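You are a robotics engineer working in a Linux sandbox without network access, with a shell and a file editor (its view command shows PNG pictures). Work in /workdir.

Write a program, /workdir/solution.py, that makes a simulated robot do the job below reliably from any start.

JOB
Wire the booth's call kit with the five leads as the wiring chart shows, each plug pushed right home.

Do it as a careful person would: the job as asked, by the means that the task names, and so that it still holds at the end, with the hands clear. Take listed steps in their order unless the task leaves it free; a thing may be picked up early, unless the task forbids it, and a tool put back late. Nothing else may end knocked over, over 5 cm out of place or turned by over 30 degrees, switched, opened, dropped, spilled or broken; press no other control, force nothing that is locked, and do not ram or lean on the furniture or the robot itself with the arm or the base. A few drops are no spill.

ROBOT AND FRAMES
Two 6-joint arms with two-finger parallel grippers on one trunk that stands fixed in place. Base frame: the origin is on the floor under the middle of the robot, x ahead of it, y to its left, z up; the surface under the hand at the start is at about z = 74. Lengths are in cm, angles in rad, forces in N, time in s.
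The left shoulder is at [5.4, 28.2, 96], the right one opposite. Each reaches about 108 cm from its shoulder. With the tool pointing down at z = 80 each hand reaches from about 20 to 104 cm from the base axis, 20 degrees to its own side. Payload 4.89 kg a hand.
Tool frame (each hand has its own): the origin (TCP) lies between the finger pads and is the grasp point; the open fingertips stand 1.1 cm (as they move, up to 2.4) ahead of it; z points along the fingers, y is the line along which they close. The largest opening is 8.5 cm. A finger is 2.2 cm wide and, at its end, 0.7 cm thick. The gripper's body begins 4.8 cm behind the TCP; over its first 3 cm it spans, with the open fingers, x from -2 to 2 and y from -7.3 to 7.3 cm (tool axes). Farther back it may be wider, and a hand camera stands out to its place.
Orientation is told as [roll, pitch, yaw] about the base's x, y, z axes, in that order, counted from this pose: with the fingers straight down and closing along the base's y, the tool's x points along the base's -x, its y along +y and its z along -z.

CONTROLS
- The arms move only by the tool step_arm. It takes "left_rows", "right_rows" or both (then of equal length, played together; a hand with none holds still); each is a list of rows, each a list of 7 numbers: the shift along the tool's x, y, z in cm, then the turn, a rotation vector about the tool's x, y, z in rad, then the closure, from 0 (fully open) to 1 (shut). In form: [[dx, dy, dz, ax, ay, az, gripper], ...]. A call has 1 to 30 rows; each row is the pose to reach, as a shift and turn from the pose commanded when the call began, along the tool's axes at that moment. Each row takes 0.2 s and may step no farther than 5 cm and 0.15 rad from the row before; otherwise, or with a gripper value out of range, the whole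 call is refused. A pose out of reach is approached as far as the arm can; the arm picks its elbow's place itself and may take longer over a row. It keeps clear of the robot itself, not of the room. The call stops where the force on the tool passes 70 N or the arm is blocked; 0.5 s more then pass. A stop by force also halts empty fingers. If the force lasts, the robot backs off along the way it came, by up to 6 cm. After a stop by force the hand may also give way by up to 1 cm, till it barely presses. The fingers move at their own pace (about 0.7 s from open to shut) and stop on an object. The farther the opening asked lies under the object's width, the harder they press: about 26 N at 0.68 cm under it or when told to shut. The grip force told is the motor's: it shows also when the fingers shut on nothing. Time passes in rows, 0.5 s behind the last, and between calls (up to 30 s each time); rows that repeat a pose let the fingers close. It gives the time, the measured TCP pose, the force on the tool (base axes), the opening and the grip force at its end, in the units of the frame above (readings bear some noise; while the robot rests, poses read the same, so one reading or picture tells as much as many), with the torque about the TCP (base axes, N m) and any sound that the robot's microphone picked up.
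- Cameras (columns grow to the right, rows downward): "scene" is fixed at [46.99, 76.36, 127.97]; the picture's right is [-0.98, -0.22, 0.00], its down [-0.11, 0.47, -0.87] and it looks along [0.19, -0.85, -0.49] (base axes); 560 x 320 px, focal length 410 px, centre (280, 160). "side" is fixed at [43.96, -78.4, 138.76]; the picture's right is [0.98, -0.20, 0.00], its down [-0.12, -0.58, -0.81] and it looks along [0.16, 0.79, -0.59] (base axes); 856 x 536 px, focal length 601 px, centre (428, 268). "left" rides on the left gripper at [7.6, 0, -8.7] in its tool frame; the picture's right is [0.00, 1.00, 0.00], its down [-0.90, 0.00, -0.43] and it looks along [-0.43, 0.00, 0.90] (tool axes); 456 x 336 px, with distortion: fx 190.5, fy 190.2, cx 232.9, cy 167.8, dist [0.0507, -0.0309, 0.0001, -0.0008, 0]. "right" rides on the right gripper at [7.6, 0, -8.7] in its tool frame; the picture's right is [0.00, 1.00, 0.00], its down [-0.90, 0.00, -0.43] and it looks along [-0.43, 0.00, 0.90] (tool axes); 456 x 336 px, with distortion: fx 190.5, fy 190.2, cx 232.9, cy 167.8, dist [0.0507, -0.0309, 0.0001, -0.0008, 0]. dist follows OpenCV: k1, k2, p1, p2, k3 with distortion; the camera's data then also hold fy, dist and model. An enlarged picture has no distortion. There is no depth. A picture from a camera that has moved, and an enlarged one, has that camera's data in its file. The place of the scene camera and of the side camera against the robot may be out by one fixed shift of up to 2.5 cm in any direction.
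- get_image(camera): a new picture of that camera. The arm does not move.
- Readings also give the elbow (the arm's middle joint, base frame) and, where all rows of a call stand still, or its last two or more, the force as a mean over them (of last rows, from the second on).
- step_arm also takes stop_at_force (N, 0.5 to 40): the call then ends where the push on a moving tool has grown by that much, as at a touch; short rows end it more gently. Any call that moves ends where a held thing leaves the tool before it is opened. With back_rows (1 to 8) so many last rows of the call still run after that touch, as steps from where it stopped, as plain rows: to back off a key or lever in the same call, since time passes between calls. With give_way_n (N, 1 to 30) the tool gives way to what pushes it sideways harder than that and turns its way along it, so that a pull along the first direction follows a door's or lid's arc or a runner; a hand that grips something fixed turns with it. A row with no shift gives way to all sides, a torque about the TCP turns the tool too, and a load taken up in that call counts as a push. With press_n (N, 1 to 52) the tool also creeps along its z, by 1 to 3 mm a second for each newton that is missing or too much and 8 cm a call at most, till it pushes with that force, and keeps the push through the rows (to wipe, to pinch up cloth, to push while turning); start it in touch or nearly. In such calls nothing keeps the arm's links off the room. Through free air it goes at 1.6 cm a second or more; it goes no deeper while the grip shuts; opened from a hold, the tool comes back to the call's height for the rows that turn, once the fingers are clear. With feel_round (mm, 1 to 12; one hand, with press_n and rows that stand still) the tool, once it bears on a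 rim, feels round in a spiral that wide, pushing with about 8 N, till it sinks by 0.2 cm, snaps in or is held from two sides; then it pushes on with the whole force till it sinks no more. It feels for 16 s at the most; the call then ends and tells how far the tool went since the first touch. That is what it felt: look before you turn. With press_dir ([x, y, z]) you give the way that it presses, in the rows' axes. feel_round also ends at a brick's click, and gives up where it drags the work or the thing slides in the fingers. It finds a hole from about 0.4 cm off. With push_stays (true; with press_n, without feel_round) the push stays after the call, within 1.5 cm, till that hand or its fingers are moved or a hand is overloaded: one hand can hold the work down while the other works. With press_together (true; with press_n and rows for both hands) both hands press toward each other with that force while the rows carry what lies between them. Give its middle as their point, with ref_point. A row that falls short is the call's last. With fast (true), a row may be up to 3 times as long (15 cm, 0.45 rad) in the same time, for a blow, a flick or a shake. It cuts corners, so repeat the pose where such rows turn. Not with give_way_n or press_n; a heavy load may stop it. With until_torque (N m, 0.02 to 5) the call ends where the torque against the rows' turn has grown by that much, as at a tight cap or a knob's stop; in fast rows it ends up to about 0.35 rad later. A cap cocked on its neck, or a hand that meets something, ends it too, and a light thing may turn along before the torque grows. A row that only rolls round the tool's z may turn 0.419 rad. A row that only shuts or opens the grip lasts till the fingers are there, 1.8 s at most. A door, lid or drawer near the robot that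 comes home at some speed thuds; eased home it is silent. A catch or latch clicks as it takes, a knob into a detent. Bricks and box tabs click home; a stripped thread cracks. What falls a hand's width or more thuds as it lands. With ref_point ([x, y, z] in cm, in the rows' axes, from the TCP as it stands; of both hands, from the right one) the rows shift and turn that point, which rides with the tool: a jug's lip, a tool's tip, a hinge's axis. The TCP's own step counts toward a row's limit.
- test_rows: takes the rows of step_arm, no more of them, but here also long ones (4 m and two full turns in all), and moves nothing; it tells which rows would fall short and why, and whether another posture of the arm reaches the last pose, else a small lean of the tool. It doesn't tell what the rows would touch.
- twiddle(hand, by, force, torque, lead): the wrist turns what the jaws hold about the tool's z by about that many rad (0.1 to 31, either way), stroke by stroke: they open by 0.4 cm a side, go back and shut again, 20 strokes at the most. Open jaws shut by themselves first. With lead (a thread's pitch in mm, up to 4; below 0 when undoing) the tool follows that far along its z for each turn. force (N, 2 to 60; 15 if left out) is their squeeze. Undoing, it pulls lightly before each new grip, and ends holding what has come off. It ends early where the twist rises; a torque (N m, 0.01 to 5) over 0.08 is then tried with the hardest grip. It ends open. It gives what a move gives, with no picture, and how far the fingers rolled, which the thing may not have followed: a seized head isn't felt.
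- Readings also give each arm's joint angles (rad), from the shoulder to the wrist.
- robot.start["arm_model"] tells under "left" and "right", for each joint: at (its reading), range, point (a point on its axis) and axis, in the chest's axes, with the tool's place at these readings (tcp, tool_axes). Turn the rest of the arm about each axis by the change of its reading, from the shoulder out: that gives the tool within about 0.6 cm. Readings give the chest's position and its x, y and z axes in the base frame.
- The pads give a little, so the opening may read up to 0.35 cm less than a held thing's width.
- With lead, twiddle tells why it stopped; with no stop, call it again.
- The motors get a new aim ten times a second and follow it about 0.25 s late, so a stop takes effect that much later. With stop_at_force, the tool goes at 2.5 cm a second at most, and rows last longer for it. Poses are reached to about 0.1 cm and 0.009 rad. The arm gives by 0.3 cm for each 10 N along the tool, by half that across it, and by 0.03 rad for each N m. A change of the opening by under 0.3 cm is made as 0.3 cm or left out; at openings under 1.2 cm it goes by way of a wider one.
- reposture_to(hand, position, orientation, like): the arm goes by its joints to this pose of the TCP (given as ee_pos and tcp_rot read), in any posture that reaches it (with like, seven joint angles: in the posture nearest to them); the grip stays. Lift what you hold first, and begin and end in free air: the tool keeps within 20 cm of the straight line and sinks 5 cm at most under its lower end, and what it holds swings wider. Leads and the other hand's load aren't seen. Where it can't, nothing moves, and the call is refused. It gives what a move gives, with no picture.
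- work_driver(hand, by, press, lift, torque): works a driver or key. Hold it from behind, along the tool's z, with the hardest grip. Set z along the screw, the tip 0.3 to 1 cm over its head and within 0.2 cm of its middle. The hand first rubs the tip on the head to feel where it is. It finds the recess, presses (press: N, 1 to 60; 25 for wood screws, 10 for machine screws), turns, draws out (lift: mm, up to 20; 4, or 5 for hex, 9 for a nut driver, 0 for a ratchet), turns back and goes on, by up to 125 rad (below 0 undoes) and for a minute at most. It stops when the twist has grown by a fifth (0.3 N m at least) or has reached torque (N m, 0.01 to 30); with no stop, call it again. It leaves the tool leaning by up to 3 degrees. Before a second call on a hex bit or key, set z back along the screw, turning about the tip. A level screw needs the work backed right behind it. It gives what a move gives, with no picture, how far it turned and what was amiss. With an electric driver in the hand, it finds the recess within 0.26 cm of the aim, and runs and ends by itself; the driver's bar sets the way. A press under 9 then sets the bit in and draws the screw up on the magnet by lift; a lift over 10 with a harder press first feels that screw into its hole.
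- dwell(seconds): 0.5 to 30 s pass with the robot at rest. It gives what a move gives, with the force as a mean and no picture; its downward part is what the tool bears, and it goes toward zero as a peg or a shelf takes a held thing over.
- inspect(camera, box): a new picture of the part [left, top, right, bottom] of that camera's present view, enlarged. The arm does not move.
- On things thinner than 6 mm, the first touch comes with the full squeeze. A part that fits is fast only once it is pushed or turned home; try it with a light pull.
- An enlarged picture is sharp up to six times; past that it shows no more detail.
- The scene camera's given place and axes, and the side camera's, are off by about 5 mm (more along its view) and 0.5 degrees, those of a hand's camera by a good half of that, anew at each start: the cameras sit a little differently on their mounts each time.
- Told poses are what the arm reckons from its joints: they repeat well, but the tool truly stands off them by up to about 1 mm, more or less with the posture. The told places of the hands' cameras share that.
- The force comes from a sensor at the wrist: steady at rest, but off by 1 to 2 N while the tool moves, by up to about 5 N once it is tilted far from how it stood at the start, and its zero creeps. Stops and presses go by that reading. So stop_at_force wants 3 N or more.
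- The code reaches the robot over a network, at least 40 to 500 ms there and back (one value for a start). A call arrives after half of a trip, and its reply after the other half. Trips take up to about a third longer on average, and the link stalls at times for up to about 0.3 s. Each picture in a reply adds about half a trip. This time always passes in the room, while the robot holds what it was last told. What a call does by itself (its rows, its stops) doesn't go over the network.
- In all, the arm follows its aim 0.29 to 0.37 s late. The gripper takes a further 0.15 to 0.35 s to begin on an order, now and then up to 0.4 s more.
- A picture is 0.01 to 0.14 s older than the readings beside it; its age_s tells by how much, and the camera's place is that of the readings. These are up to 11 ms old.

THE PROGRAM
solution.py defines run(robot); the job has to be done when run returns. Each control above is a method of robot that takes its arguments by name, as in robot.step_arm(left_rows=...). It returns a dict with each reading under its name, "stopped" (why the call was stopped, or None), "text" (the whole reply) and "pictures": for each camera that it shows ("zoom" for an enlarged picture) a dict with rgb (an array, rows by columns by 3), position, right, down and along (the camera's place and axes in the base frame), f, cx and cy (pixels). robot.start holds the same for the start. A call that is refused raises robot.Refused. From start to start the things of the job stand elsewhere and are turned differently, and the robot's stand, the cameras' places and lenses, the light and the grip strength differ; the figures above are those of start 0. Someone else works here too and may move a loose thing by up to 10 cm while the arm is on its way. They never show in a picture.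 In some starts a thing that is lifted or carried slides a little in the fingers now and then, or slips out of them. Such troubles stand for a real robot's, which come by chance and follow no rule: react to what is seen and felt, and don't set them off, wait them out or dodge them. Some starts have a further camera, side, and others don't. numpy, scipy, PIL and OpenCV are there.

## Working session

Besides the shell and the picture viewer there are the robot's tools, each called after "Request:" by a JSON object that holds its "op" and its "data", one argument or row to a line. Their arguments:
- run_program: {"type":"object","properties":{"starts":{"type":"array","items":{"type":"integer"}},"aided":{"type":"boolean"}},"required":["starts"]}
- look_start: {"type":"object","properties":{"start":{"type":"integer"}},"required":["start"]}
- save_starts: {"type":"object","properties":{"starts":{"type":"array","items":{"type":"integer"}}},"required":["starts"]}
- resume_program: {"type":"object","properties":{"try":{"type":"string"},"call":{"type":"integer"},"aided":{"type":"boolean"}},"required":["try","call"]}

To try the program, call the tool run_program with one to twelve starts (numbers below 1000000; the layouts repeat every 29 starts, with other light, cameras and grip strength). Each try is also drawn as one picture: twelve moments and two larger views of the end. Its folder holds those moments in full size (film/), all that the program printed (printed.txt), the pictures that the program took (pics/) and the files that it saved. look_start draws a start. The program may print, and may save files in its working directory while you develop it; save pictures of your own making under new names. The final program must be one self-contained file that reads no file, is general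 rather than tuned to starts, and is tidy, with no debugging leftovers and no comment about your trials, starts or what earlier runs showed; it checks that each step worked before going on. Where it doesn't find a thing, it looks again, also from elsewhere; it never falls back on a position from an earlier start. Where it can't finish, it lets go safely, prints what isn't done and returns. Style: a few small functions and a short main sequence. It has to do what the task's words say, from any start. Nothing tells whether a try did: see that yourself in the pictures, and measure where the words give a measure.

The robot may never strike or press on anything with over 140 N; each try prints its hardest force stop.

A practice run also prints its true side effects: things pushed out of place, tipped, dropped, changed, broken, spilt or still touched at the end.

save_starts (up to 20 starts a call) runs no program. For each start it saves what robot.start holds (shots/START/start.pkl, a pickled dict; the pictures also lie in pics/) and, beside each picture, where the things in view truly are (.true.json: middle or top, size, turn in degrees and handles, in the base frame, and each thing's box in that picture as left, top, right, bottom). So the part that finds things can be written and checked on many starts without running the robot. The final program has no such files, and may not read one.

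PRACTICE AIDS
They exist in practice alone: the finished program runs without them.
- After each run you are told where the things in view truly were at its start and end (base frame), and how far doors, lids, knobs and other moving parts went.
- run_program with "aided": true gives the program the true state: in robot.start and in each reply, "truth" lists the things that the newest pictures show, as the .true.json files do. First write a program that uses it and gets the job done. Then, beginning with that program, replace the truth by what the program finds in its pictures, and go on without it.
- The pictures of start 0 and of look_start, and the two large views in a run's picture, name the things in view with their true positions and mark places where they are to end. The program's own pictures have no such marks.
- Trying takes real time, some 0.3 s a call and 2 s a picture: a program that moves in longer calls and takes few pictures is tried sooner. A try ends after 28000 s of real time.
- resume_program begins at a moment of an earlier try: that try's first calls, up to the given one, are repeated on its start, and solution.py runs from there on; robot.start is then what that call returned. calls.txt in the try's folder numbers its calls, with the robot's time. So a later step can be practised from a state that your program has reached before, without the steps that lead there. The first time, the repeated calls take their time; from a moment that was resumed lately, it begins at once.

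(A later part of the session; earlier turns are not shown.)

View /workdir/v/side0.png

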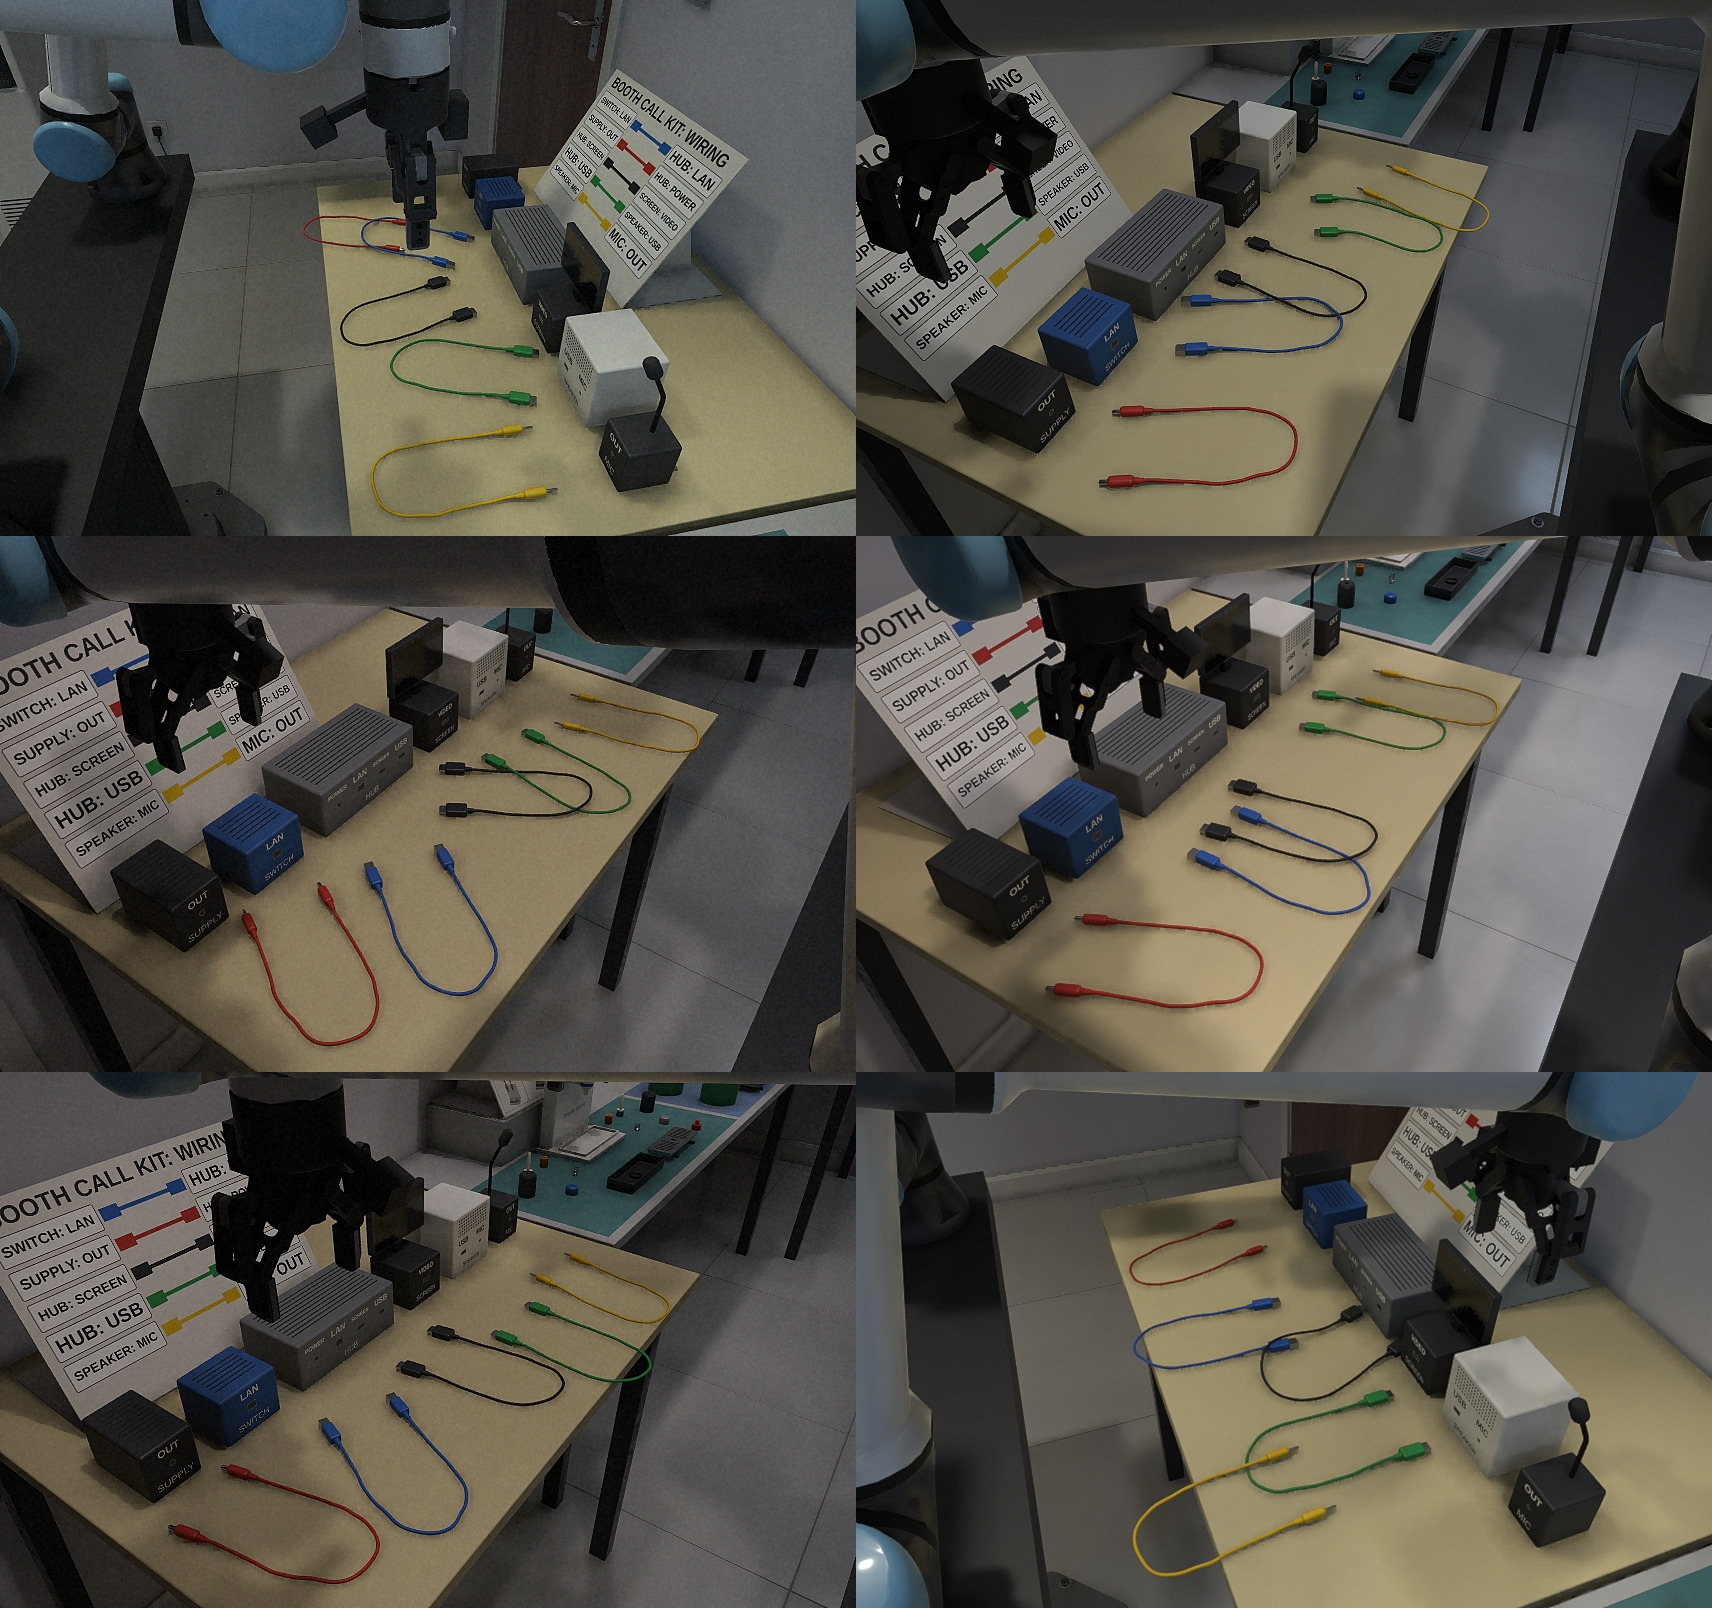

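View /workdir/v/side1.png

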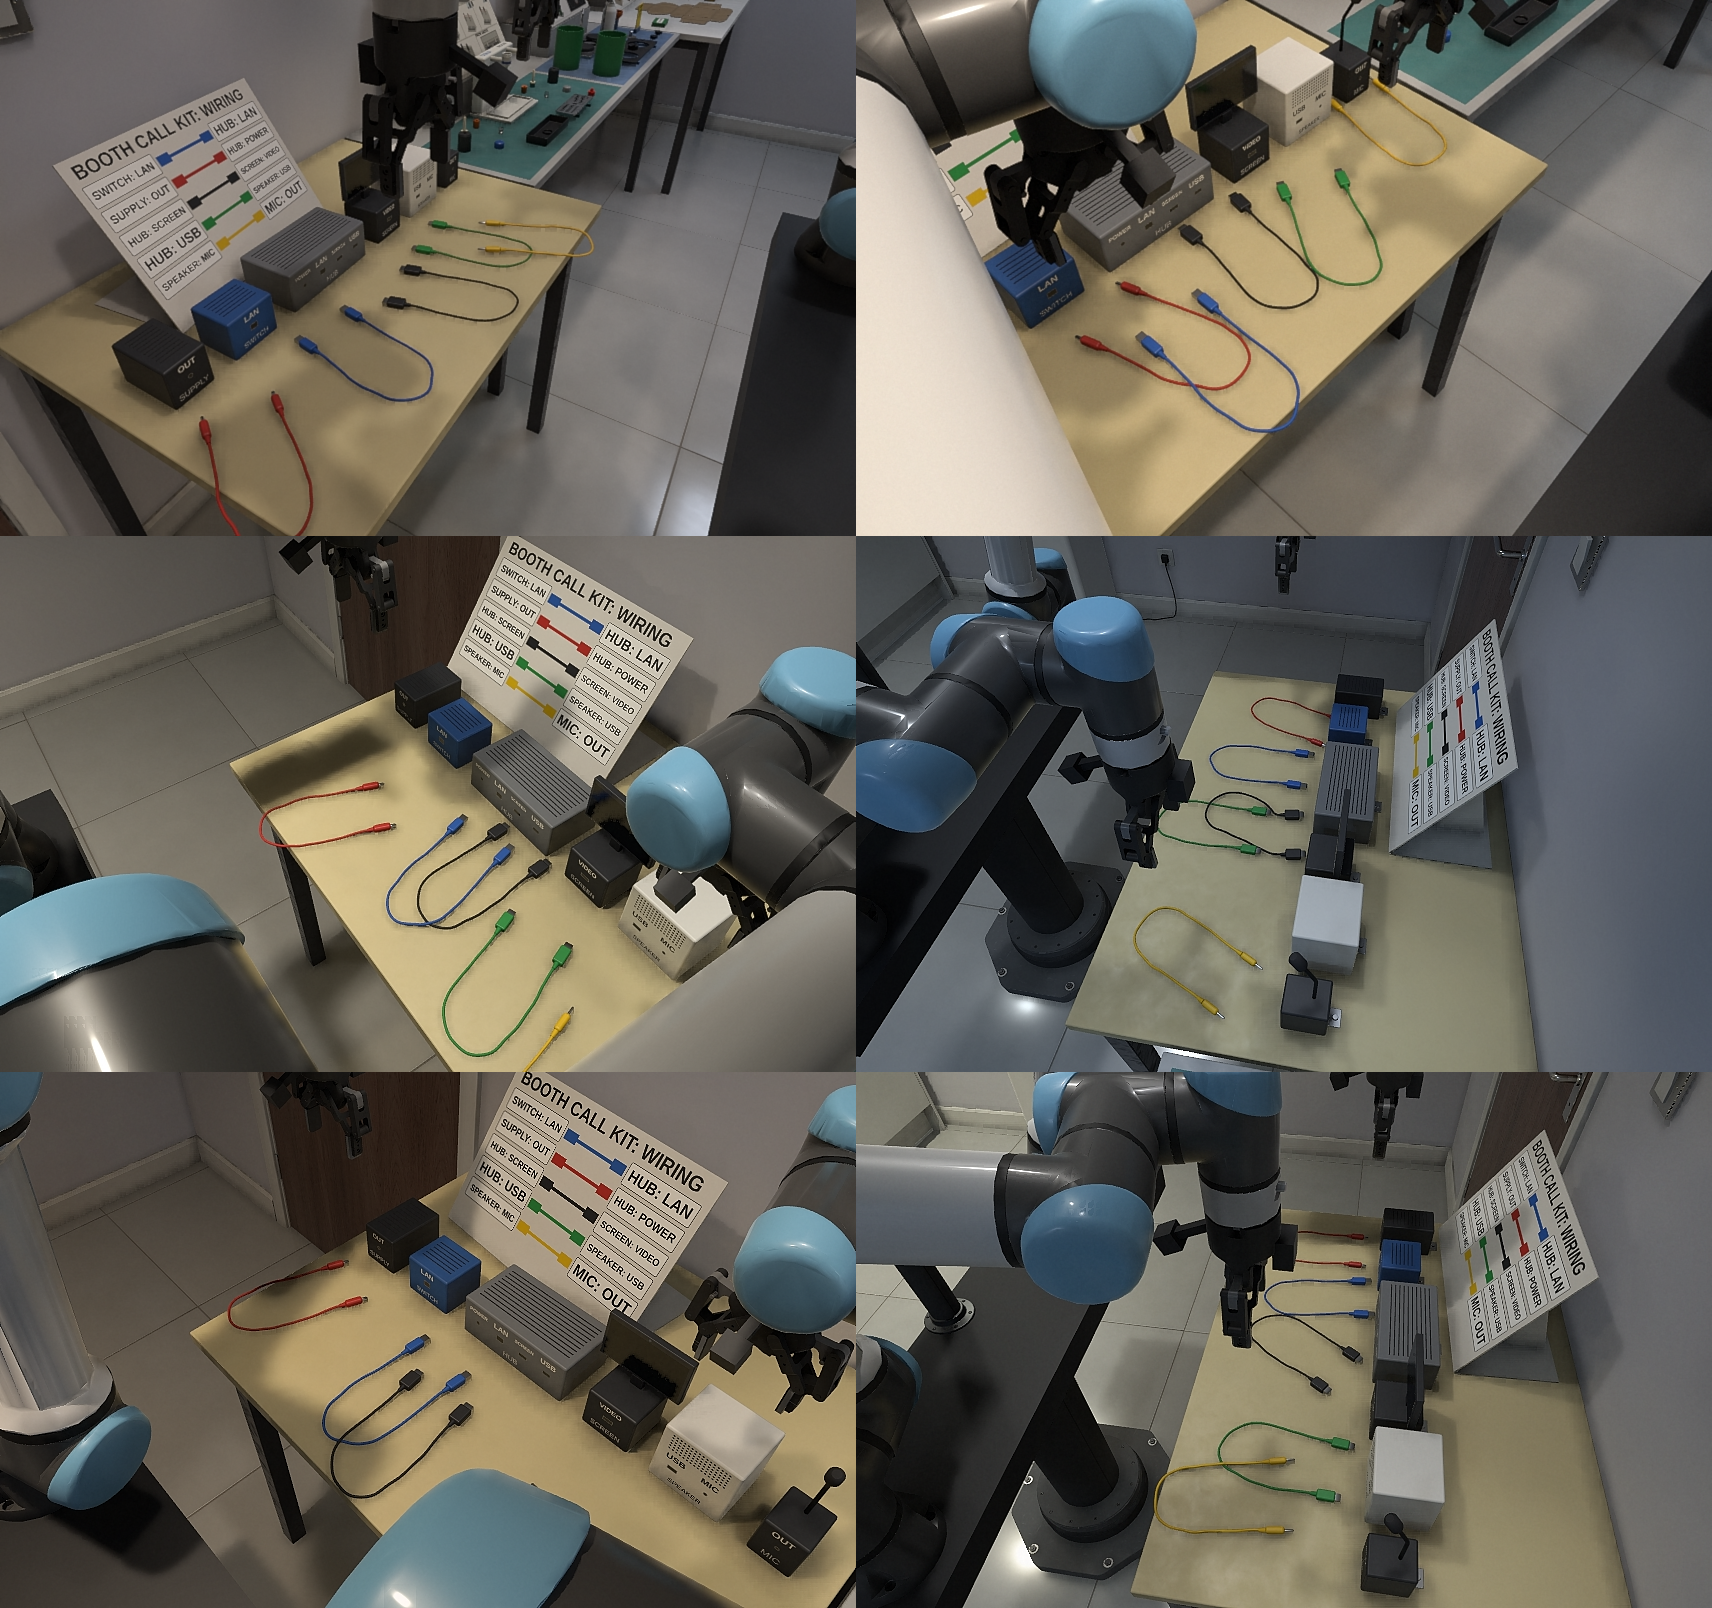

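```bash
cd /workdir; python3 -c "
import pickle,json,glob
from PIL import Image
import os
import numpy as np
for i in range(29):
    T={}
    for f in glob.glob(f'shots/{i}/pics/*.true.json'):
        for t in json.load(open(f))['things']:
            T[(t['name'],tuple(t['centre']))]=t
    s=pickle.load(open(f'shots/{i}/start.pkl','rb'))
    print(i,'side' in s['pictures'],' '.join(f\"{k[0][:3]}({k[1][0]:.0f},{k[1][1]:.0f},{k[1][2]:.1f},{t['yaw']+90:.0f})\" for k,t in sorted(T.items()) if 'lead' not in k[0]))
    for k in T:
        if not any(w in k[0] for w in ('lead','plug','chart')): print('   ',T[k])
M=Image.new('RGB',(560*3,320*6))
for j in range(17):
    M.paste(Image.open(f'shots/{12+j}/pics/000_scene.png'),((j%3)*560,(j//3)*320))
M.save(f'v/scene.png')
"
```

```text
0 True bla(63,4,74.6,14) bla(66,-5,74.6,14) blu(65,10,74.6,-37) blu(71,18,74.6,-37) gre(69,-24,74.5,-22) gre(73,-16,74.5,-22) red(57,16,74.6,-23) red(61,25,74.6,-23) wir(102,12,87.3,1) yel(67,-39,74.5,-1) yel(67,-30,74.5,-1)
1 True bla(66,-1,74.6,-4) bla(66,8,74.6,-4) blu(64,23,74.6,29) blu(68,14,74.6,27) gre(58,-9,74.5,28) gre(62,-17,74.5,28) red(61,43,74.6,28) red(65,35,74.6,28) tap(78,-51,76.3,0) yel(54,-32,74.5,-13) yel(56,-22,74.5,-13)
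    {'name': 'tap bonnet', 'centre': [78.0, -51.0, 76.3], 'size': [3.5, 3.5, 4.6], 'yaw': -90.0, 'tilt': 0, 'foot_top_z': [74.0, 78.6]}
2 True bla(60,-4,74.6,33) bla(66,-12,74.6,32) blu(56,5,74.6,-34) blu(61,13,74.6,-34) gre(60,-26,74.5,-9) gre(62,-17,74.6,-8) red(64,19,74.6,-27) red(68,27,74.6,-27) wir(94,16,87.3,0) yel(57,-32,74.5,12) yel(59,-42,74.5,12)
3 True bla(61,8,74.6,10) bla(63,-2,74.6,9) blu(60,3,74.6,0) blu(60,13,74.6,0) gre(62,-19,74.5,17) gre(65,-28,74.5,17) red(61,36,74.6,25) red(65,27,74.6,25) yel(58,-30,74.5,8) yel(59,-40,74.5,8)
4 True bla(72,-2,74.6,9) bla(74,-11,74.6,9) blu(69,6,74.6,-24) blu(73,14,74.6,-24) gre(65,-25,74.5,-1) gre(66,-16,74.5,-1) red(75,35,74.6,13) red(77,26,74.6,13) yel(68,-43,74.5,-9) yel(69,-33,74.5,-9)
5 True bla(64,2,74.6,18) bla(67,-7,74.6,18) blu(52,-1,74.6,-5) blu(52,9,74.6,-5) gre(60,-15,74.5,1) gre(60,-24,74.5,1) red(54,32,74.6,13) red(56,23,74.6,13) tap(73,-56,76.3,0) yel(45,-19,74.6,5) yel(46,-29,74.5,5)
    {'name': 'tap bonnet', 'centre': [73.0, -56.0, 76.3], 'size': [3.5, 3.5, 4.6], 'yaw': -90.0, 'tilt': 0, 'foot_top_z': [74.0, 78.6], 'box': [-50, 194, -42, 211]}
6 True bla(68,0,74.6,16) bla(71,-9,74.6,16) blu(73,6,74.6,-9) blu(74,16,74.6,-9) gre(73,-16,74.5,12) gre(75,-25,74.5,12) red(70,27,74.6,-31) red(75,35,74.6,-32) yel(62,-23,74.6,25) yel(66,-31,74.5,25)
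7 True bla(73,-16,74.6,-8) bla(73,-7,74.6,-1) blu(63,-0,74.6,0) blu(63,9,74.7,1) gre(65,-30,74.5,-30) gre(70,-22,74.5,-29) red(69,14,74.6,19) red(72,5,74.6,19) yel(76,-53,74.5,-11) yel(78,-43,74.5,-11)
8 True bla(73,9,74.6,3) bla(74,-1,74.6,3) blu(68,14,74.6,14) blu(71,5,74.6,14) gre(63,-5,74.5,19) gre(66,-14,74.5,19) red(58,21,74.6,-21) red(62,30,74.6,-21) tap(83,-51,76.3,0) yel(60,-21,74.5,15) yel(62,-31,74.5,15)
    {'name': 'tap bonnet', 'centre': [83.0, -51.0, 76.3], 'size': [3.5, 3.5, 4.6], 'yaw': -90.0, 'tilt': 0, 'foot_top_z': [74.0, 78.6], 'box': [-51, 183, -34, 203]}
9 True bla(72,0,74.6,10) bla(74,-9,74.6,10) blu(71,8,74.6,-2) blu(71,18,74.6,-2) gre(65,-10,74.5,-1) gre(65,-0,74.5,-1) red(74,22,74.6,-20) red(77,31,74.6,-20) yel(66,-40,74.5,-26) yel(70,-31,74.5,-26)
10 True bla(53,23,74.6,6) bla(54,14,74.6,6) blu(58,18,74.6,-3) blu(58,28,74.6,-3) gre(51,-11,74.5,-1) gre(51,-2,74.5,-1) red(57,42,74.6,-20) red(60,51,74.6,-20) tap(73,-46,76.3,0) yel(48,-28,74.5,-28) yel(52,-19,74.5,-28)
    {'name': 'tap bonnet', 'centre': [73.0, -46.0, 76.3], 'size': [3.5, 3.5, 4.6], 'yaw': -90.0, 'tilt': 0, 'foot_top_z': [74.0, 78.6]}
11 True bla(62,-2,74.6,-33) bla(67,6,74.6,-34) blu(68,26,74.6,7) blu(69,17,74.6,4) gre(65,-23,74.5,-2) gre(67,-13,74.5,-7) red(66,41,74.6,0) red(66,32,74.6,0) wir(95,26,87.3,2) yel(57,-18,74.6,13) yel(58,-29,74.5,8)
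12 True bla(68,4,74.6,-21) bla(71,12,74.6,-21) blu(61,11,74.6,-31) blu(66,20,74.6,-32) gre(70,-13,74.5,0) gre(70,-3,74.5,0) red(61,36,74.6,19) red(64,26,74.6,20) yel(66,-20,74.5,31) yel(71,-29,74.5,31)
13 True bla(65,10,74.6,-31) bla(70,18,74.6,-34) blu(63,18,74.6,-3) blu(63,28,74.7,1) gre(61,-10,74.5,7) gre(62,-1,74.5,6) red(72,36,74.6,15) red(74,27,74.6,12) yel(60,-24,74.5,-13) yel(60,-15,74.6,-17)
14 True bla(61,-1,74.6,4) bla(61,-11,74.6,1) blu(53,12,74.6,33) blu(58,4,74.7,39) gre(59,-15,74.5,-7) gre(60,-5,74.5,-3) red(53,30,74.6,25) red(57,21,74.6,25) tap(73,-61,76.3,0) yel(62,-48,74.5,-3) yel(62,-38,74.5,-3)
    {'name': 'tap bonnet', 'centre': [73.0, -61.0, 76.3], 'size': [3.5, 3.5, 4.6], 'yaw': -90.0, 'tilt': 0, 'foot_top_z': [74.0, 78.6], 'box': [-51, 181, -34, 201]}
15 True bla(76,-9,74.6,12) bla(78,-18,74.6,14) blu(79,2,74.6,-3) blu(80,12,74.6,-3) gre(76,-33,74.5,-18) gre(79,-25,74.5,-18) red(74,15,74.6,-6) red(75,25,74.6,-6) yel(71,-40,74.5,13) yel(73,-49,74.5,13)
16 True bla(72,-6,74.6,-9) bla(74,3,74.6,-9) blu(75,9,74.6,2) blu(75,-1,74.6,2) gre(74,-14,74.5,2) gre(74,-24,74.5,2) red(65,16,74.6,-27) red(70,24,74.6,-27) yel(66,-26,74.5,9) yel(68,-35,74.5,9)
17 True bla(76,-15,74.6,-6) bla(76,-5,74.6,-3) blu(67,12,74.7,32) blu(69,2,74.6,30) gre(68,-30,74.5,-9) gre(70,-20,74.5,-10) red(74,23,74.6,27) red(79,14,74.6,28) yel(67,-44,74.5,-28) yel(72,-36,74.5,-25)
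18 True bla(71,6,74.6,20) bla(74,-3,74.6,20) blu(64,25,74.6,13) blu(66,16,74.6,13) gre(56,4,74.5,14) gre(59,-6,74.6,14) red(70,45,74.6,12) red(72,36,74.6,12) yel(68,-36,74.5,-16) yel(70,-27,74.5,-16)
19 True bla(59,5,74.6,0) bla(59,14,74.6,0) blu(60,28,74.6,10) blu(62,18,74.6,10) gre(59,10,74.5,15) gre(62,1,74.5,13) red(52,46,74.6,18) red(55,37,74.6,18) yel(57,-17,74.5,-12) yel(59,-8,74.5,-12)
20 True bla(74,0,74.6,-11) bla(76,10,74.6,-11) blu(72,15,74.6,-16) blu(75,24,74.6,-16) gre(72,-7,74.5,39) gre(78,-14,74.5,39) red(76,44,74.6,27) red(80,35,74.6,27) wir(107,25,87.3,0) yel(76,-26,74.5,2) yel(76,-35,74.5,2)
21 True bla(76,-20,74.6,-29) bla(80,-12,74.6,-29) blu(75,17,74.6,21) blu(78,8,74.6,21) gre(65,-26,74.5,-12) gre(67,-17,74.5,-12) red(65,18,74.6,12) red(67,9,74.6,12) yel(72,-36,74.5,24) yel(76,-45,74.5,24)
22 True bla(71,7,74.6,21) bla(74,-2,74.6,21) blu(78,12,74.6,0) blu(79,2,74.6,0) gre(64,-28,74.5,-16) gre(67,-18,74.5,-16) red(66,22,74.6,22) red(69,13,74.6,22) yel(70,-36,74.5,2) yel(70,-46,74.5,2)
23 True bla(73,3,74.6,-35) bla(79,11,74.6,-35) blu(71,21,74.6,-18) blu(74,31,74.6,-16) gre(75,-14,74.5,-13) gre(77,-5,74.5,-14) red(69,49,74.6,32) red(74,41,74.6,31) yel(62,-23,74.5,-29) yel(66,-16,74.6,-43)
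24 True bla(82,4,74.6,10) bla(84,-6,74.6,10) blu(72,5,74.6,-14) blu(74,14,74.6,-14) gre(70,-7,74.5,6) gre(71,-17,74.5,6) red(72,32,74.6,15) red(74,23,74.6,15) yel(81,-38,74.5,19) yel(84,-47,74.5,19)
25 True bla(81,9,74.6,0) bla(81,-1,74.6,0) blu(72,15,74.6,-26) blu(76,23,74.7,-26) gre(74,-16,74.5,-17) gre(77,-7,74.5,-17) red(73,44,74.6,38) red(79,36,74.6,37) tap(93,-51,76.3,0) yel(76,-37,74.5,-9) yel(77,-27,74.5,-9)
    {'name': 'tap bonnet', 'centre': [93.0, -51.0, 76.3], 'size': [3.5, 3.5, 4.6], 'yaw': -90.0, 'tilt': 0, 'foot_top_z': [74.0, 78.6]}
26 True bla(78,8,74.6,16) bla(80,-2,74.6,13) blu(69,26,74.6,17) blu(72,17,74.6,17) gre(64,6,74.5,17) gre(66,-3,74.6,16) red(70,36,74.6,-18) red(73,45,74.6,-18) yel(72,-33,74.5,0) yel(72,-24,74.5,0)
27 True bla(65,-4,74.6,15) bla(68,-14,74.6,15) blu(68,-9,74.6,-3) blu(68,0,74.6,-3) gre(59,-21,74.5,-10) gre(60,-11,74.5,-10) red(64,6,74.6,-8) red(65,16,74.6,-8) wir(96,10,87.3,-4) yel(64,-51,74.5,-16) yel(67,-42,74.5,-16)
28 True bla(55,-2,74.6,-9) bla(57,7,74.6,-9) blu(61,12,74.6,-14) blu(63,21,74.6,-14) gre(51,-9,74.5,21) gre(55,-18,74.5,22) red(51,27,74.6,22) red(55,18,74.6,18) wir(92,20,87.3,-3) yel(48,-24,74.5,1) yel(49,-16,74.5,-8)
```

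View /workdir/v/scene.png

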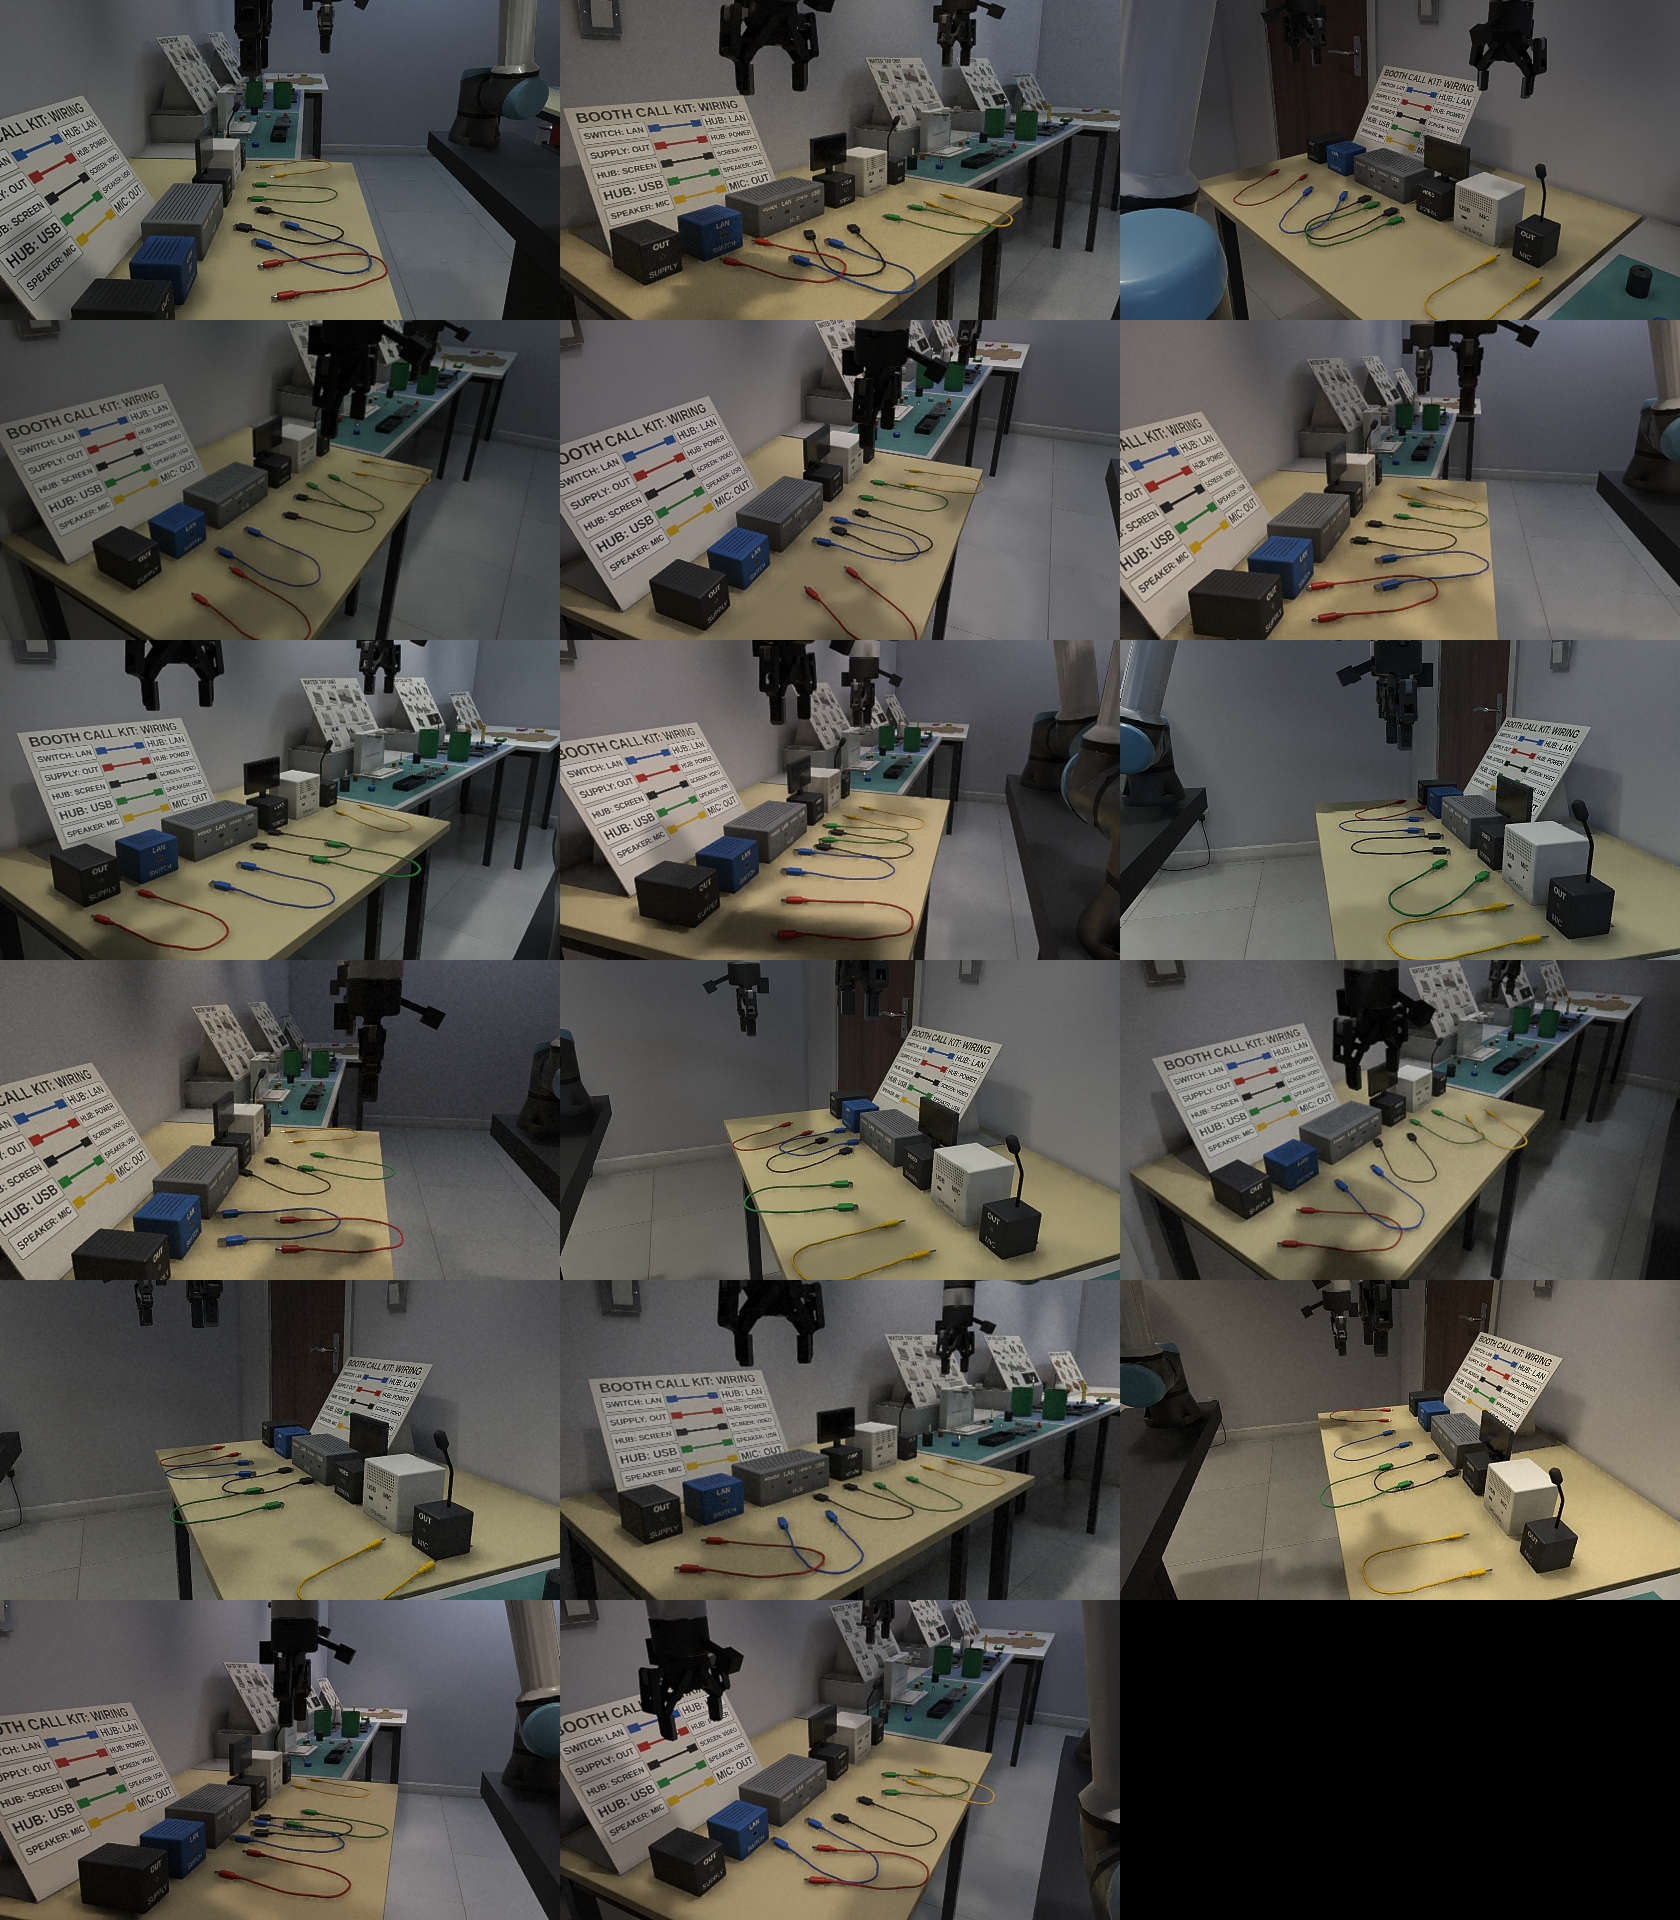

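```bash
cd /workdir; mkdir -p dev; cat > dev/base0.py <<'EOF'
import time, pickle
import numpy as np, cv2
from scipy.spatial.transform import Rotation as Rot
DOWN = np.diag([-1.0, 1.0, -1.0])
def attitude(yaw=0.0, lean=0.0):
    return Rot.from_euler('yz', [-lean, yaw]).as_matrix() @ DOWN
class Hand:
    def __init__(s, robot, side):
        s.robot, s.side, s.grip = robot, side, 0.0
        s.read(robot.start)
    def read(s, r):
        s.r = r
        s.p = np.array(r[s.side + '_ee_pos'], float)
        s.R = Rot.from_euler('xyz', r[s.side + '_tcp_rot']).as_matrix() @ DOWN
        s.f = np.array(r[s.side + '_ft_force']); s.w = r[s.side + '_grip_width']
    def rows(s, rows, **kw):
        r = s.robot.step_arm(**{s.side + '_rows': [[float(v) for v in x] for x in rows]}, **kw)
        s.read(r); return r
    def go(s, p=None, R=None, grip=None, step=3.0, n=None, hold=0, **kw):
        p = s.p if p is None else np.array(p, float); R = s.R if R is None else R
        if grip is not None: s.grip = grip
        d = s.R.T @ (p - s.p); w = Rot.from_matrix(s.R.T @ R).as_rotvec()
        n = n or int(max(1, np.ceil(np.linalg.norm(d) / step), np.ceil(np.linalg.norm(w) / 0.12)))
        return s.rows([[*(d * min(k, n) / n), *(w * min(k, n) / n), s.grip] for k in range(1, n + 1 + hold)], **kw)
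LOG = {}
def keep(name, pic):
    LOG[name] = pic
    cv2.imwrite(name + '.png', pic['rgb'][..., ::-1])
def dump():
    pickle.dump(LOG, open('log.pkl', 'wb'))
EOF
cat > dev/e1.py <<'EOF'
def run(robot):
    L, R = Hand(robot, 'left'), Hand(robot, 'right')
    t = time.time()
    r = L.go([62, 25, 92], attitude(0, 0.5))
    print(r['text'], list(r['pictures']), list(r), time.time() - t)
    t = time.time()
    for h, ys in ((L, (30, 17, 5)), (R, (-8, -20, -32))):
        for y in ys:
            r = h.go([70, y, 82], attitude(0, 0.6))
            print(h.p, r[h.side + '_tcp_rot'], r['stopped'], list(r['pictures']), time.time() - t); t = time.time()
            keep(f'w_{y}', robot.get_image(camera=h.side)['pictures'][h.side])
            print('img', time.time() - t); t = time.time()
            z = robot.inspect(camera=h.side, box=[150, 150, 310, 270])
            keep(f'z_{y}', z['pictures']['zoom'])
            print('zoom', time.time() - t, {k: (v if k != 'rgb' else v.shape) for k, v in z['pictures']['zoom'].items()}); t = time.time()
        h.go([60, 30 if h is L else -30, 100], attitude(0, 0))
    print(z['text'])
    for i, box in enumerate(([0, 0, 456, 336], [0, 0, 228, 168], [200, 100, 276, 156], [100, 100, 400, 180], [200, 100, 240, 140], [100, 0, 200, 300])):
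        z = robot.inspect(camera='left', box=box)
        keep(f'b_{i}', z['pictures']['zoom'])
        print(box, time.time() - t, {k: (v if k != 'rgb' else v.shape) for k, v in z['pictures']['zoom'].items()}); t = time.time()
    dump()
EOF
cat dev/base0.py dev/e1.py > solution.py
```

```text
(no output)
```

Request:
{"op": "run_program", "data": {
  "starts": [0]
}}

```text
start 0: the program ran to its end; ended at 22 s after 27 calls; force stops 0; side effects: none; picture: runs/003_start0/film.png
truly, at the start (base frame, cm): blue lead middle [58.8, 20.7, 74.6]; blue plug middle [71.2, 17.5, 74.6], turned -127.0 degrees; blue plug middle [65.4, 9.9, 74.6], turned -127.0 degrees; red lead middle [48.1, 25.2, 74.2]; red plug middle [60.9, 24.9, 74.6], turned -113.0 degrees; red plug middle [57.1, 16.1, 74.6], turned -113.0 degrees; black lead middle [53.1, -3.6, 74.3]; black plug middle [63.3, 4.0, 74.6], turned -76.0 degrees; black plug middle [65.7, -5.3, 74.6], turned -76.0 degrees; green lead middle [60.1, -15.6, 74.3]; green plug middle [72.9, -15.5, 74.5], turned -112.0 degrees; green plug middle [69.3, -24.4, 74.5], turned -112.0 degrees; yellow lead middle [54.7, -34.2, 74.3]; yellow plug middle [66.8, -29.6, 74.5], turned -91.0 degrees; yellow plug middle [66.7, -39.2, 74.5], turned -91.0 degrees; wiring chart middle [101.6, 12.3, 87.3], turned -89.0 degrees
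truly, at the end (base frame, cm): blue lead middle [58.8, 20.7, 74.6]; blue plug middle [71.2, 17.5, 74.6], turned -127.0 degrees; blue plug middle [65.4, 9.9, 74.6], turned -127.0 degrees; red lead middle [48.1, 25.2, 74.2]; red plug middle [60.9, 24.9, 74.6], turned -113.0 degrees; red plug middle [57.1, 16.1, 74.6], turned -113.0 degrees; black lead middle [53.1, -3.6, 74.3]; black plug middle [63.3, 4.0, 74.6], turned -76.0 degrees; black plug middle [65.7, -5.3, 74.6], turned -76.0 degrees; green lead middle [60.1, -15.6, 74.3]; green plug middle [72.9, -15.5, 74.5], turned -112.0 degrees; green plug middle [69.3, -24.4, 74.5], turned -112.0 degrees; yellow lead middle [54.7, -34.2, 74.3]; yellow plug middle [66.8, -29.6, 74.5], turned -91.0 degrees; yellow plug middle [66.7, -39.2, 74.5], turned -91.0 degrees; tap bonnet middle [83.0, -56.0, 76.3], turned -90.0 degrees
480713 {'position': array([ 58.77, -19.96,  84.72]), 'right': array([-7.0e-04,  1.0e+00,  2.5e-03]), 'down': array([ 0.5018, -0.0018,  0.8651]), 'along': array([ 0.8651,  0.0018, -0.5018]), 'f': 535.0, 'cx': 235.6, 'cy': 49.9, 'age_s': 0.02, 'rgb': (334, 456, 3)}
[ 70.02 -32.07  81.97] [0.002, -0.602, 0.0] None [] 1.1894316673278809
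img 1.0659723281860352
zoom 0.6995859146118164 {'position': array([ 58.83, -32.  ,  84.71]), 'right': array([-5.0e-04,  1.0e+00,  2.4e-03]), 'down': array([ 0.5019, -0.0019,  0.8649]), 'along': array([ 0.8649,  0.0017, -0.5019]), 'f': 535.0, 'cx': 235.6, 'cy': 49.9, 'age_s': 0.031, 'rgb': (334, 456, 3)}
2.81 times; it has an f, cx and cy of its own
[0, 0, 456, 336] 2.451449155807495 {'position': array([ 52.22,  29.98, 108.71]), 'right': array([0.0015, 1.    , 0.001 ]), 'down': array([ 0.9022, -0.0018,  0.4312]), 'along': array([ 4.312e-01,  2.000e-04, -9.022e-01]), 'f': 171.3, 'cx': 235.8, 'cy': 166.7, 'age_s': 0.042, 'rgb': (334, 456, 3)}
[0, 0, 228, 168] 0.8279871940612793 {'position': array([ 52.22,  29.97, 108.71]), 'right': array([0.0014, 1.    , 0.001 ]), 'down': array([ 0.9022, -0.0018,  0.4312]), 'along': array([ 4.312e-01,  2.000e-04, -9.022e-01]), 'f': 342.6, 'cx': 462.8, 'cy': 333.5, 'age_s': 0.026, 'rgb': (334, 456, 3)}
[200, 100, 276, 156] 0.7180061340332031 {'position': array([ 52.22,  29.98, 108.71]), 'right': array([1.4e-03, 1.0e+00, 9.0e-04]), 'down': array([ 0.9022, -0.0017,  0.4312]), 'along': array([ 4.312e-01,  1.000e-04, -9.022e-01]), 'f': 1142.1, 'cx': 197.3, 'cy': 404.7, 'age_s': 0.02, 'rgb': (334, 456, 3)}
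[100, 100, 400, 180] 0.8008682727813721 {'position': array([ 52.22,  29.97, 108.71]), 'right': array([1.4e-03, 1.0e+00, 9.0e-04]), 'down': array([ 0.9022, -0.0017,  0.4312]), 'along': array([ 4.312e-01,  1.000e-04, -9.022e-01]), 'f': 294.8, 'cx': 201.9, 'cy': 209.7, 'age_s': 0.037, 'rgb': (334, 456, 3)}
[200, 100, 240, 140] 0.5921289920806885 {'position': array([ 52.22,  29.98, 108.71]), 'right': array([1.4e-03, 1.0e+00, 9.0e-04]), 'down': array([ 0.9022, -0.0017,  0.4312]), 'along': array([ 4.312e-01,  1.000e-04, -9.022e-01]), 'f': 1602.0, 'cx': 336.2, 'cy': 567.7, 'age_s': 0.031, 'rgb': (334, 456, 3)}
[100, 0, 200, 300] 0.6494090557098389 {'position': array([ 52.22,  29.97, 108.71]), 'right': array([1.4e-03, 1.0e+00, 9.0e-04]), 'down': array([ 0.9022, -0.0017,  0.4312]), 'along': array([ 4.312e-01,  1.000e-04, -9.022e-01]), 'f': 215.4, 'cx': 319.8, 'cy': 186.8, 'age_s': 0.025, 'rgb': (334, 456, 3)}
```

```bash
cd /workdir; ls runs/003_start0 runs/003_start0/pics | head -80; head -40 runs/003_start0/printed.txt | cut -c1-400; cat > dev/mont.py <<'EOF'
import sys
from PIL import Image, ImageDraw
def mont(files, out, cols=3, scale=1.0):
    ims = [Image.open(f).convert('RGB') for f in files]
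    w = int(max(i.width for i in ims) * scale); h = int(max(i.height for i in ims) * scale)
    M = Image.new('RGB', (w * cols, h * ((len(ims) + cols - 1) // cols)))
    for k, (i, f) in enumerate(zip(ims, files)):
        i = i.resize((int(i.width * scale), int(i.height * scale)), Image.LANCZOS)
        ImageDraw.Draw(i).text((3, 3), f.split('/')[-1][:-4], fill=(255, 0, 255))
        M.paste(i, ((k % cols) * w, (k // cols) * h))
    M.save(out)
if __name__ == '__main__':
    mont(sys.argv[4:], sys.argv[1], int(sys.argv[2]), float(sys.argv[3]))
EOF
cd runs/003_start0; python3 ../../dev/mont.py ../../v/m.png 3 1 w_30.png w_17.png w_5.png z_30.png z_17.png z_5.png w_-8.png w_-20.png w_-32.png z_-8.png z_-20.png z_-32.png
```

```text
runs/003_start0:
b_0.png
b_1.png
b_2.png
b_3.png
b_4.png
b_5.png
calls.txt
film
film.png
log.pkl
pics
printed.txt
solution.py
w_-20.png
w_-32.png
w_-8.png
w_17.png
w_30.png
w_5.png
z_-20.png
z_-32.png
z_-8.png
z_17.png
z_30.png
z_5.png

runs/003_start0/pics:
000_left.json
000_left.png
000_right.json
000_right.png
000_scene.json
000_scene.png
000_side.json
000_side.png
003_left.json
003_left.png
004_zoom.json
004_zoom.png
007_left.json
007_left.png
008_zoom.json
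008_zoom.png
010_left.json
010_left.png
011_zoom.json
011_zoom.png
015_right.json
015_right.png
016_zoom.json
016_zoom.png
019_right.json
019_right.png
020_zoom.json
020_zoom.png
022_right.json
022_right.png
023_zoom.json
023_zoom.png
025_zoom.json
025_zoom.png
026_zoom.json
026_zoom.png
027_zoom.json
027_zoom.png
028_zoom.json
028_zoom.png
030_zoom.json
030_zoom.png
031_zoom.json
031_zoom.png
time_s: 1.8
left_ee_pos: [62.02, 24.99, 92.03]
left_tcp_rot: [0.003, -0.498, -0.002]
left_ft_force: [-0.5, -0.5, -0.5]
left_moment: [0.1, -0.13, 0.06]
left_grip_width: 8.52
left_grip_force: 0.0
left_joint angles: [0.082, 0.243, 0.0, 2.149, 2.889, 1.613, 0.07]
left_elbow: [16.11, 40.5, 137.2]
right_ee_pos: [53.69, -26.98, 108.37]
right_tcp_rot: [0.0, 0.0, 0.001]
right_ft_force: [0.1, 0.0, 0.0]
right_moment: [0.0, 0.02, -0.01]
right_grip_width: 8.52
right_grip_force: 0.1
right_joint angles: [0.033, -0.014, 0.0, 1.737, 1.723, 1.571, 0.033]
right_elbow: [5.41, -41.29, 138.51]
left joints allow a turn about the tool's z of: [3.142, -2.967]
chest position: [-0.0, 0.0, 95.99]
chest axes: [[1.0, 0.0, 0.0], [0.0, 1.0, 0.0], [0.0, 0.0, 1.0]] [] ['stopped', 'text', 'time_s', 'left_ee_pos', 'left_tcp_rot', 'left_ft_force', 'left_moment', 'left_grip_width', 'left_grip_force', 'left_joint angles', 'left_elbow', 'right_ee_pos', 'right_tcp_rot', 'right_ft_force', 'right_moment', 'right_grip_width', 'right_grip_force', 'right_joint angles', 'right_elbow', "left joints allow a tu
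[69.97 29.99 81.97] [0.0, -0.6, -0.002] None [] 1.00905179977417
img 1.1319303512573242
zoom 0.8262524604797363 {'position': array([58.67, 29.98, 84.79]), 'right': array([0.001, 1.   , 0.002]), 'down': array([ 0.5005, -0.0022,  0.8657]), 'along': array([ 8.657e-01,  1.000e-04, -5.005e-01]), 'f': 535.0, 'cx': 235.6, 'cy': 49.9, 'age_s': 0.029, 'rgb': (334, 456, 3)}
[70.1  17.   82.07] [0.002, -0.602, -0.002] None [] 1.3387813568115234
img 1.228459119796753
zoom 0.7949581146240234 {'position': array([58.81, 16.97, 84.86]), 'right': array([5.0e-04, 1.0e+00, 2.7e-03]), 'down': array([ 0.5006, -0.0025,  0.8657]), 'along': array([ 0.8657,  0.0009, -0.5006]), 'f': 535.0, 'cx': 235.6, 'cy': 49.9, 'age_s': 0.034, 'rgb': (334, 456, 3)}
[70.03  5.   81.97] [-0.004, -0.602, 0.004] None [] 1.0977258682250977
img 1.0949101448059082
zoom 0.7080998420715332 {'position': array([58.74,  4.98, 84.77]), 'right': array([-0.0012,  1.    , -0.0034]), 'down': array([0.5011, 0.0035, 0.8654]), 'along': array([ 8.655e-01, -7.000e-04, -5.011e-01]), 'f': 535.0, 'cx': 235.6, 'cy': 49.9, 'age_s': 0.022, 'rgb': (334, 456, 3)}
[70.01 -8.   82.03] [-0.002, -0.598, 0.0] None [] 4.192446708679199
img 1.0198485851287842
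zoom 0.7008528709411621 {'position': array([58.81, -7.97, 84.8 ]), 'right': array([ 4.e-04,  1.e+00, -2.e-04]), 'down': array([ 0.5035, -0.    ,  0.864 ]), 'along': array([ 8.639e-01, -5.000e-04, -5.035e-01]), 'f': 535.0, 'cx': 235.6, 'cy': 49.9, 'age_s': 0.028, 'rgb': (334, 456, 3)}
[ 69.96 -19.98  81.96] [0.002, -0.602, 0.0] None [] 1.0954413414001465
img 1.2005834579467773
zoom 0.7383100986480713 {'position': array([ 58.77, -19.96,  84.72]), 'right': array([-7.0e-04,  1.0e+00,  2.5e-03]), 'down': array([ 0.5018, -0.0018,  0.8651]), 'along': array([ 0.8651,  0.0018, -0.5018]), 'f': 535.0, 'cx': 235.6, 'cy': 49.9, 'age_s': 0.02, 'rgb': (334, 456, 3)}
[ 70.02 -32.07  81.97] [0.002, -0.602, 0.0] None [] 1.1894316673278809
img 1.0659723281860352
zoom 0.6995859146118164 {'position': array([ 58.83, -32.  ,  84.71]), 'right': array([-5.0e-04,  1.0e+00,  2.4e-03]), 'down': array([ 0.5019, -0.0019,  0.8649]), 'along': array([ 0.8649,  0.0017, -0.5019]), 'f': 535.0, 'cx': 235.6, 'cy': 49.9, 'age_s': 0.031, 'rgb': (334, 456, 3)}
2.81 times; it has an f, cx and cy of its own
[0, 0, 456, 336] 2.451449155807495 {'position': array([ 52.22,  29.98, 108.71]), 'right': array([0.0015, 1.    , 0.001 ]), 'down': array([ 0.9022, -0.0018,  0.4312]), 'along': array([ 4.312e-01,  2.000e-04, -9.022e-01]), 'f': 171.3, 'cx': 235.8, 'cy': 166.7, 'age_s': 0.042, 'rgb': (334, 456, 3)}
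```

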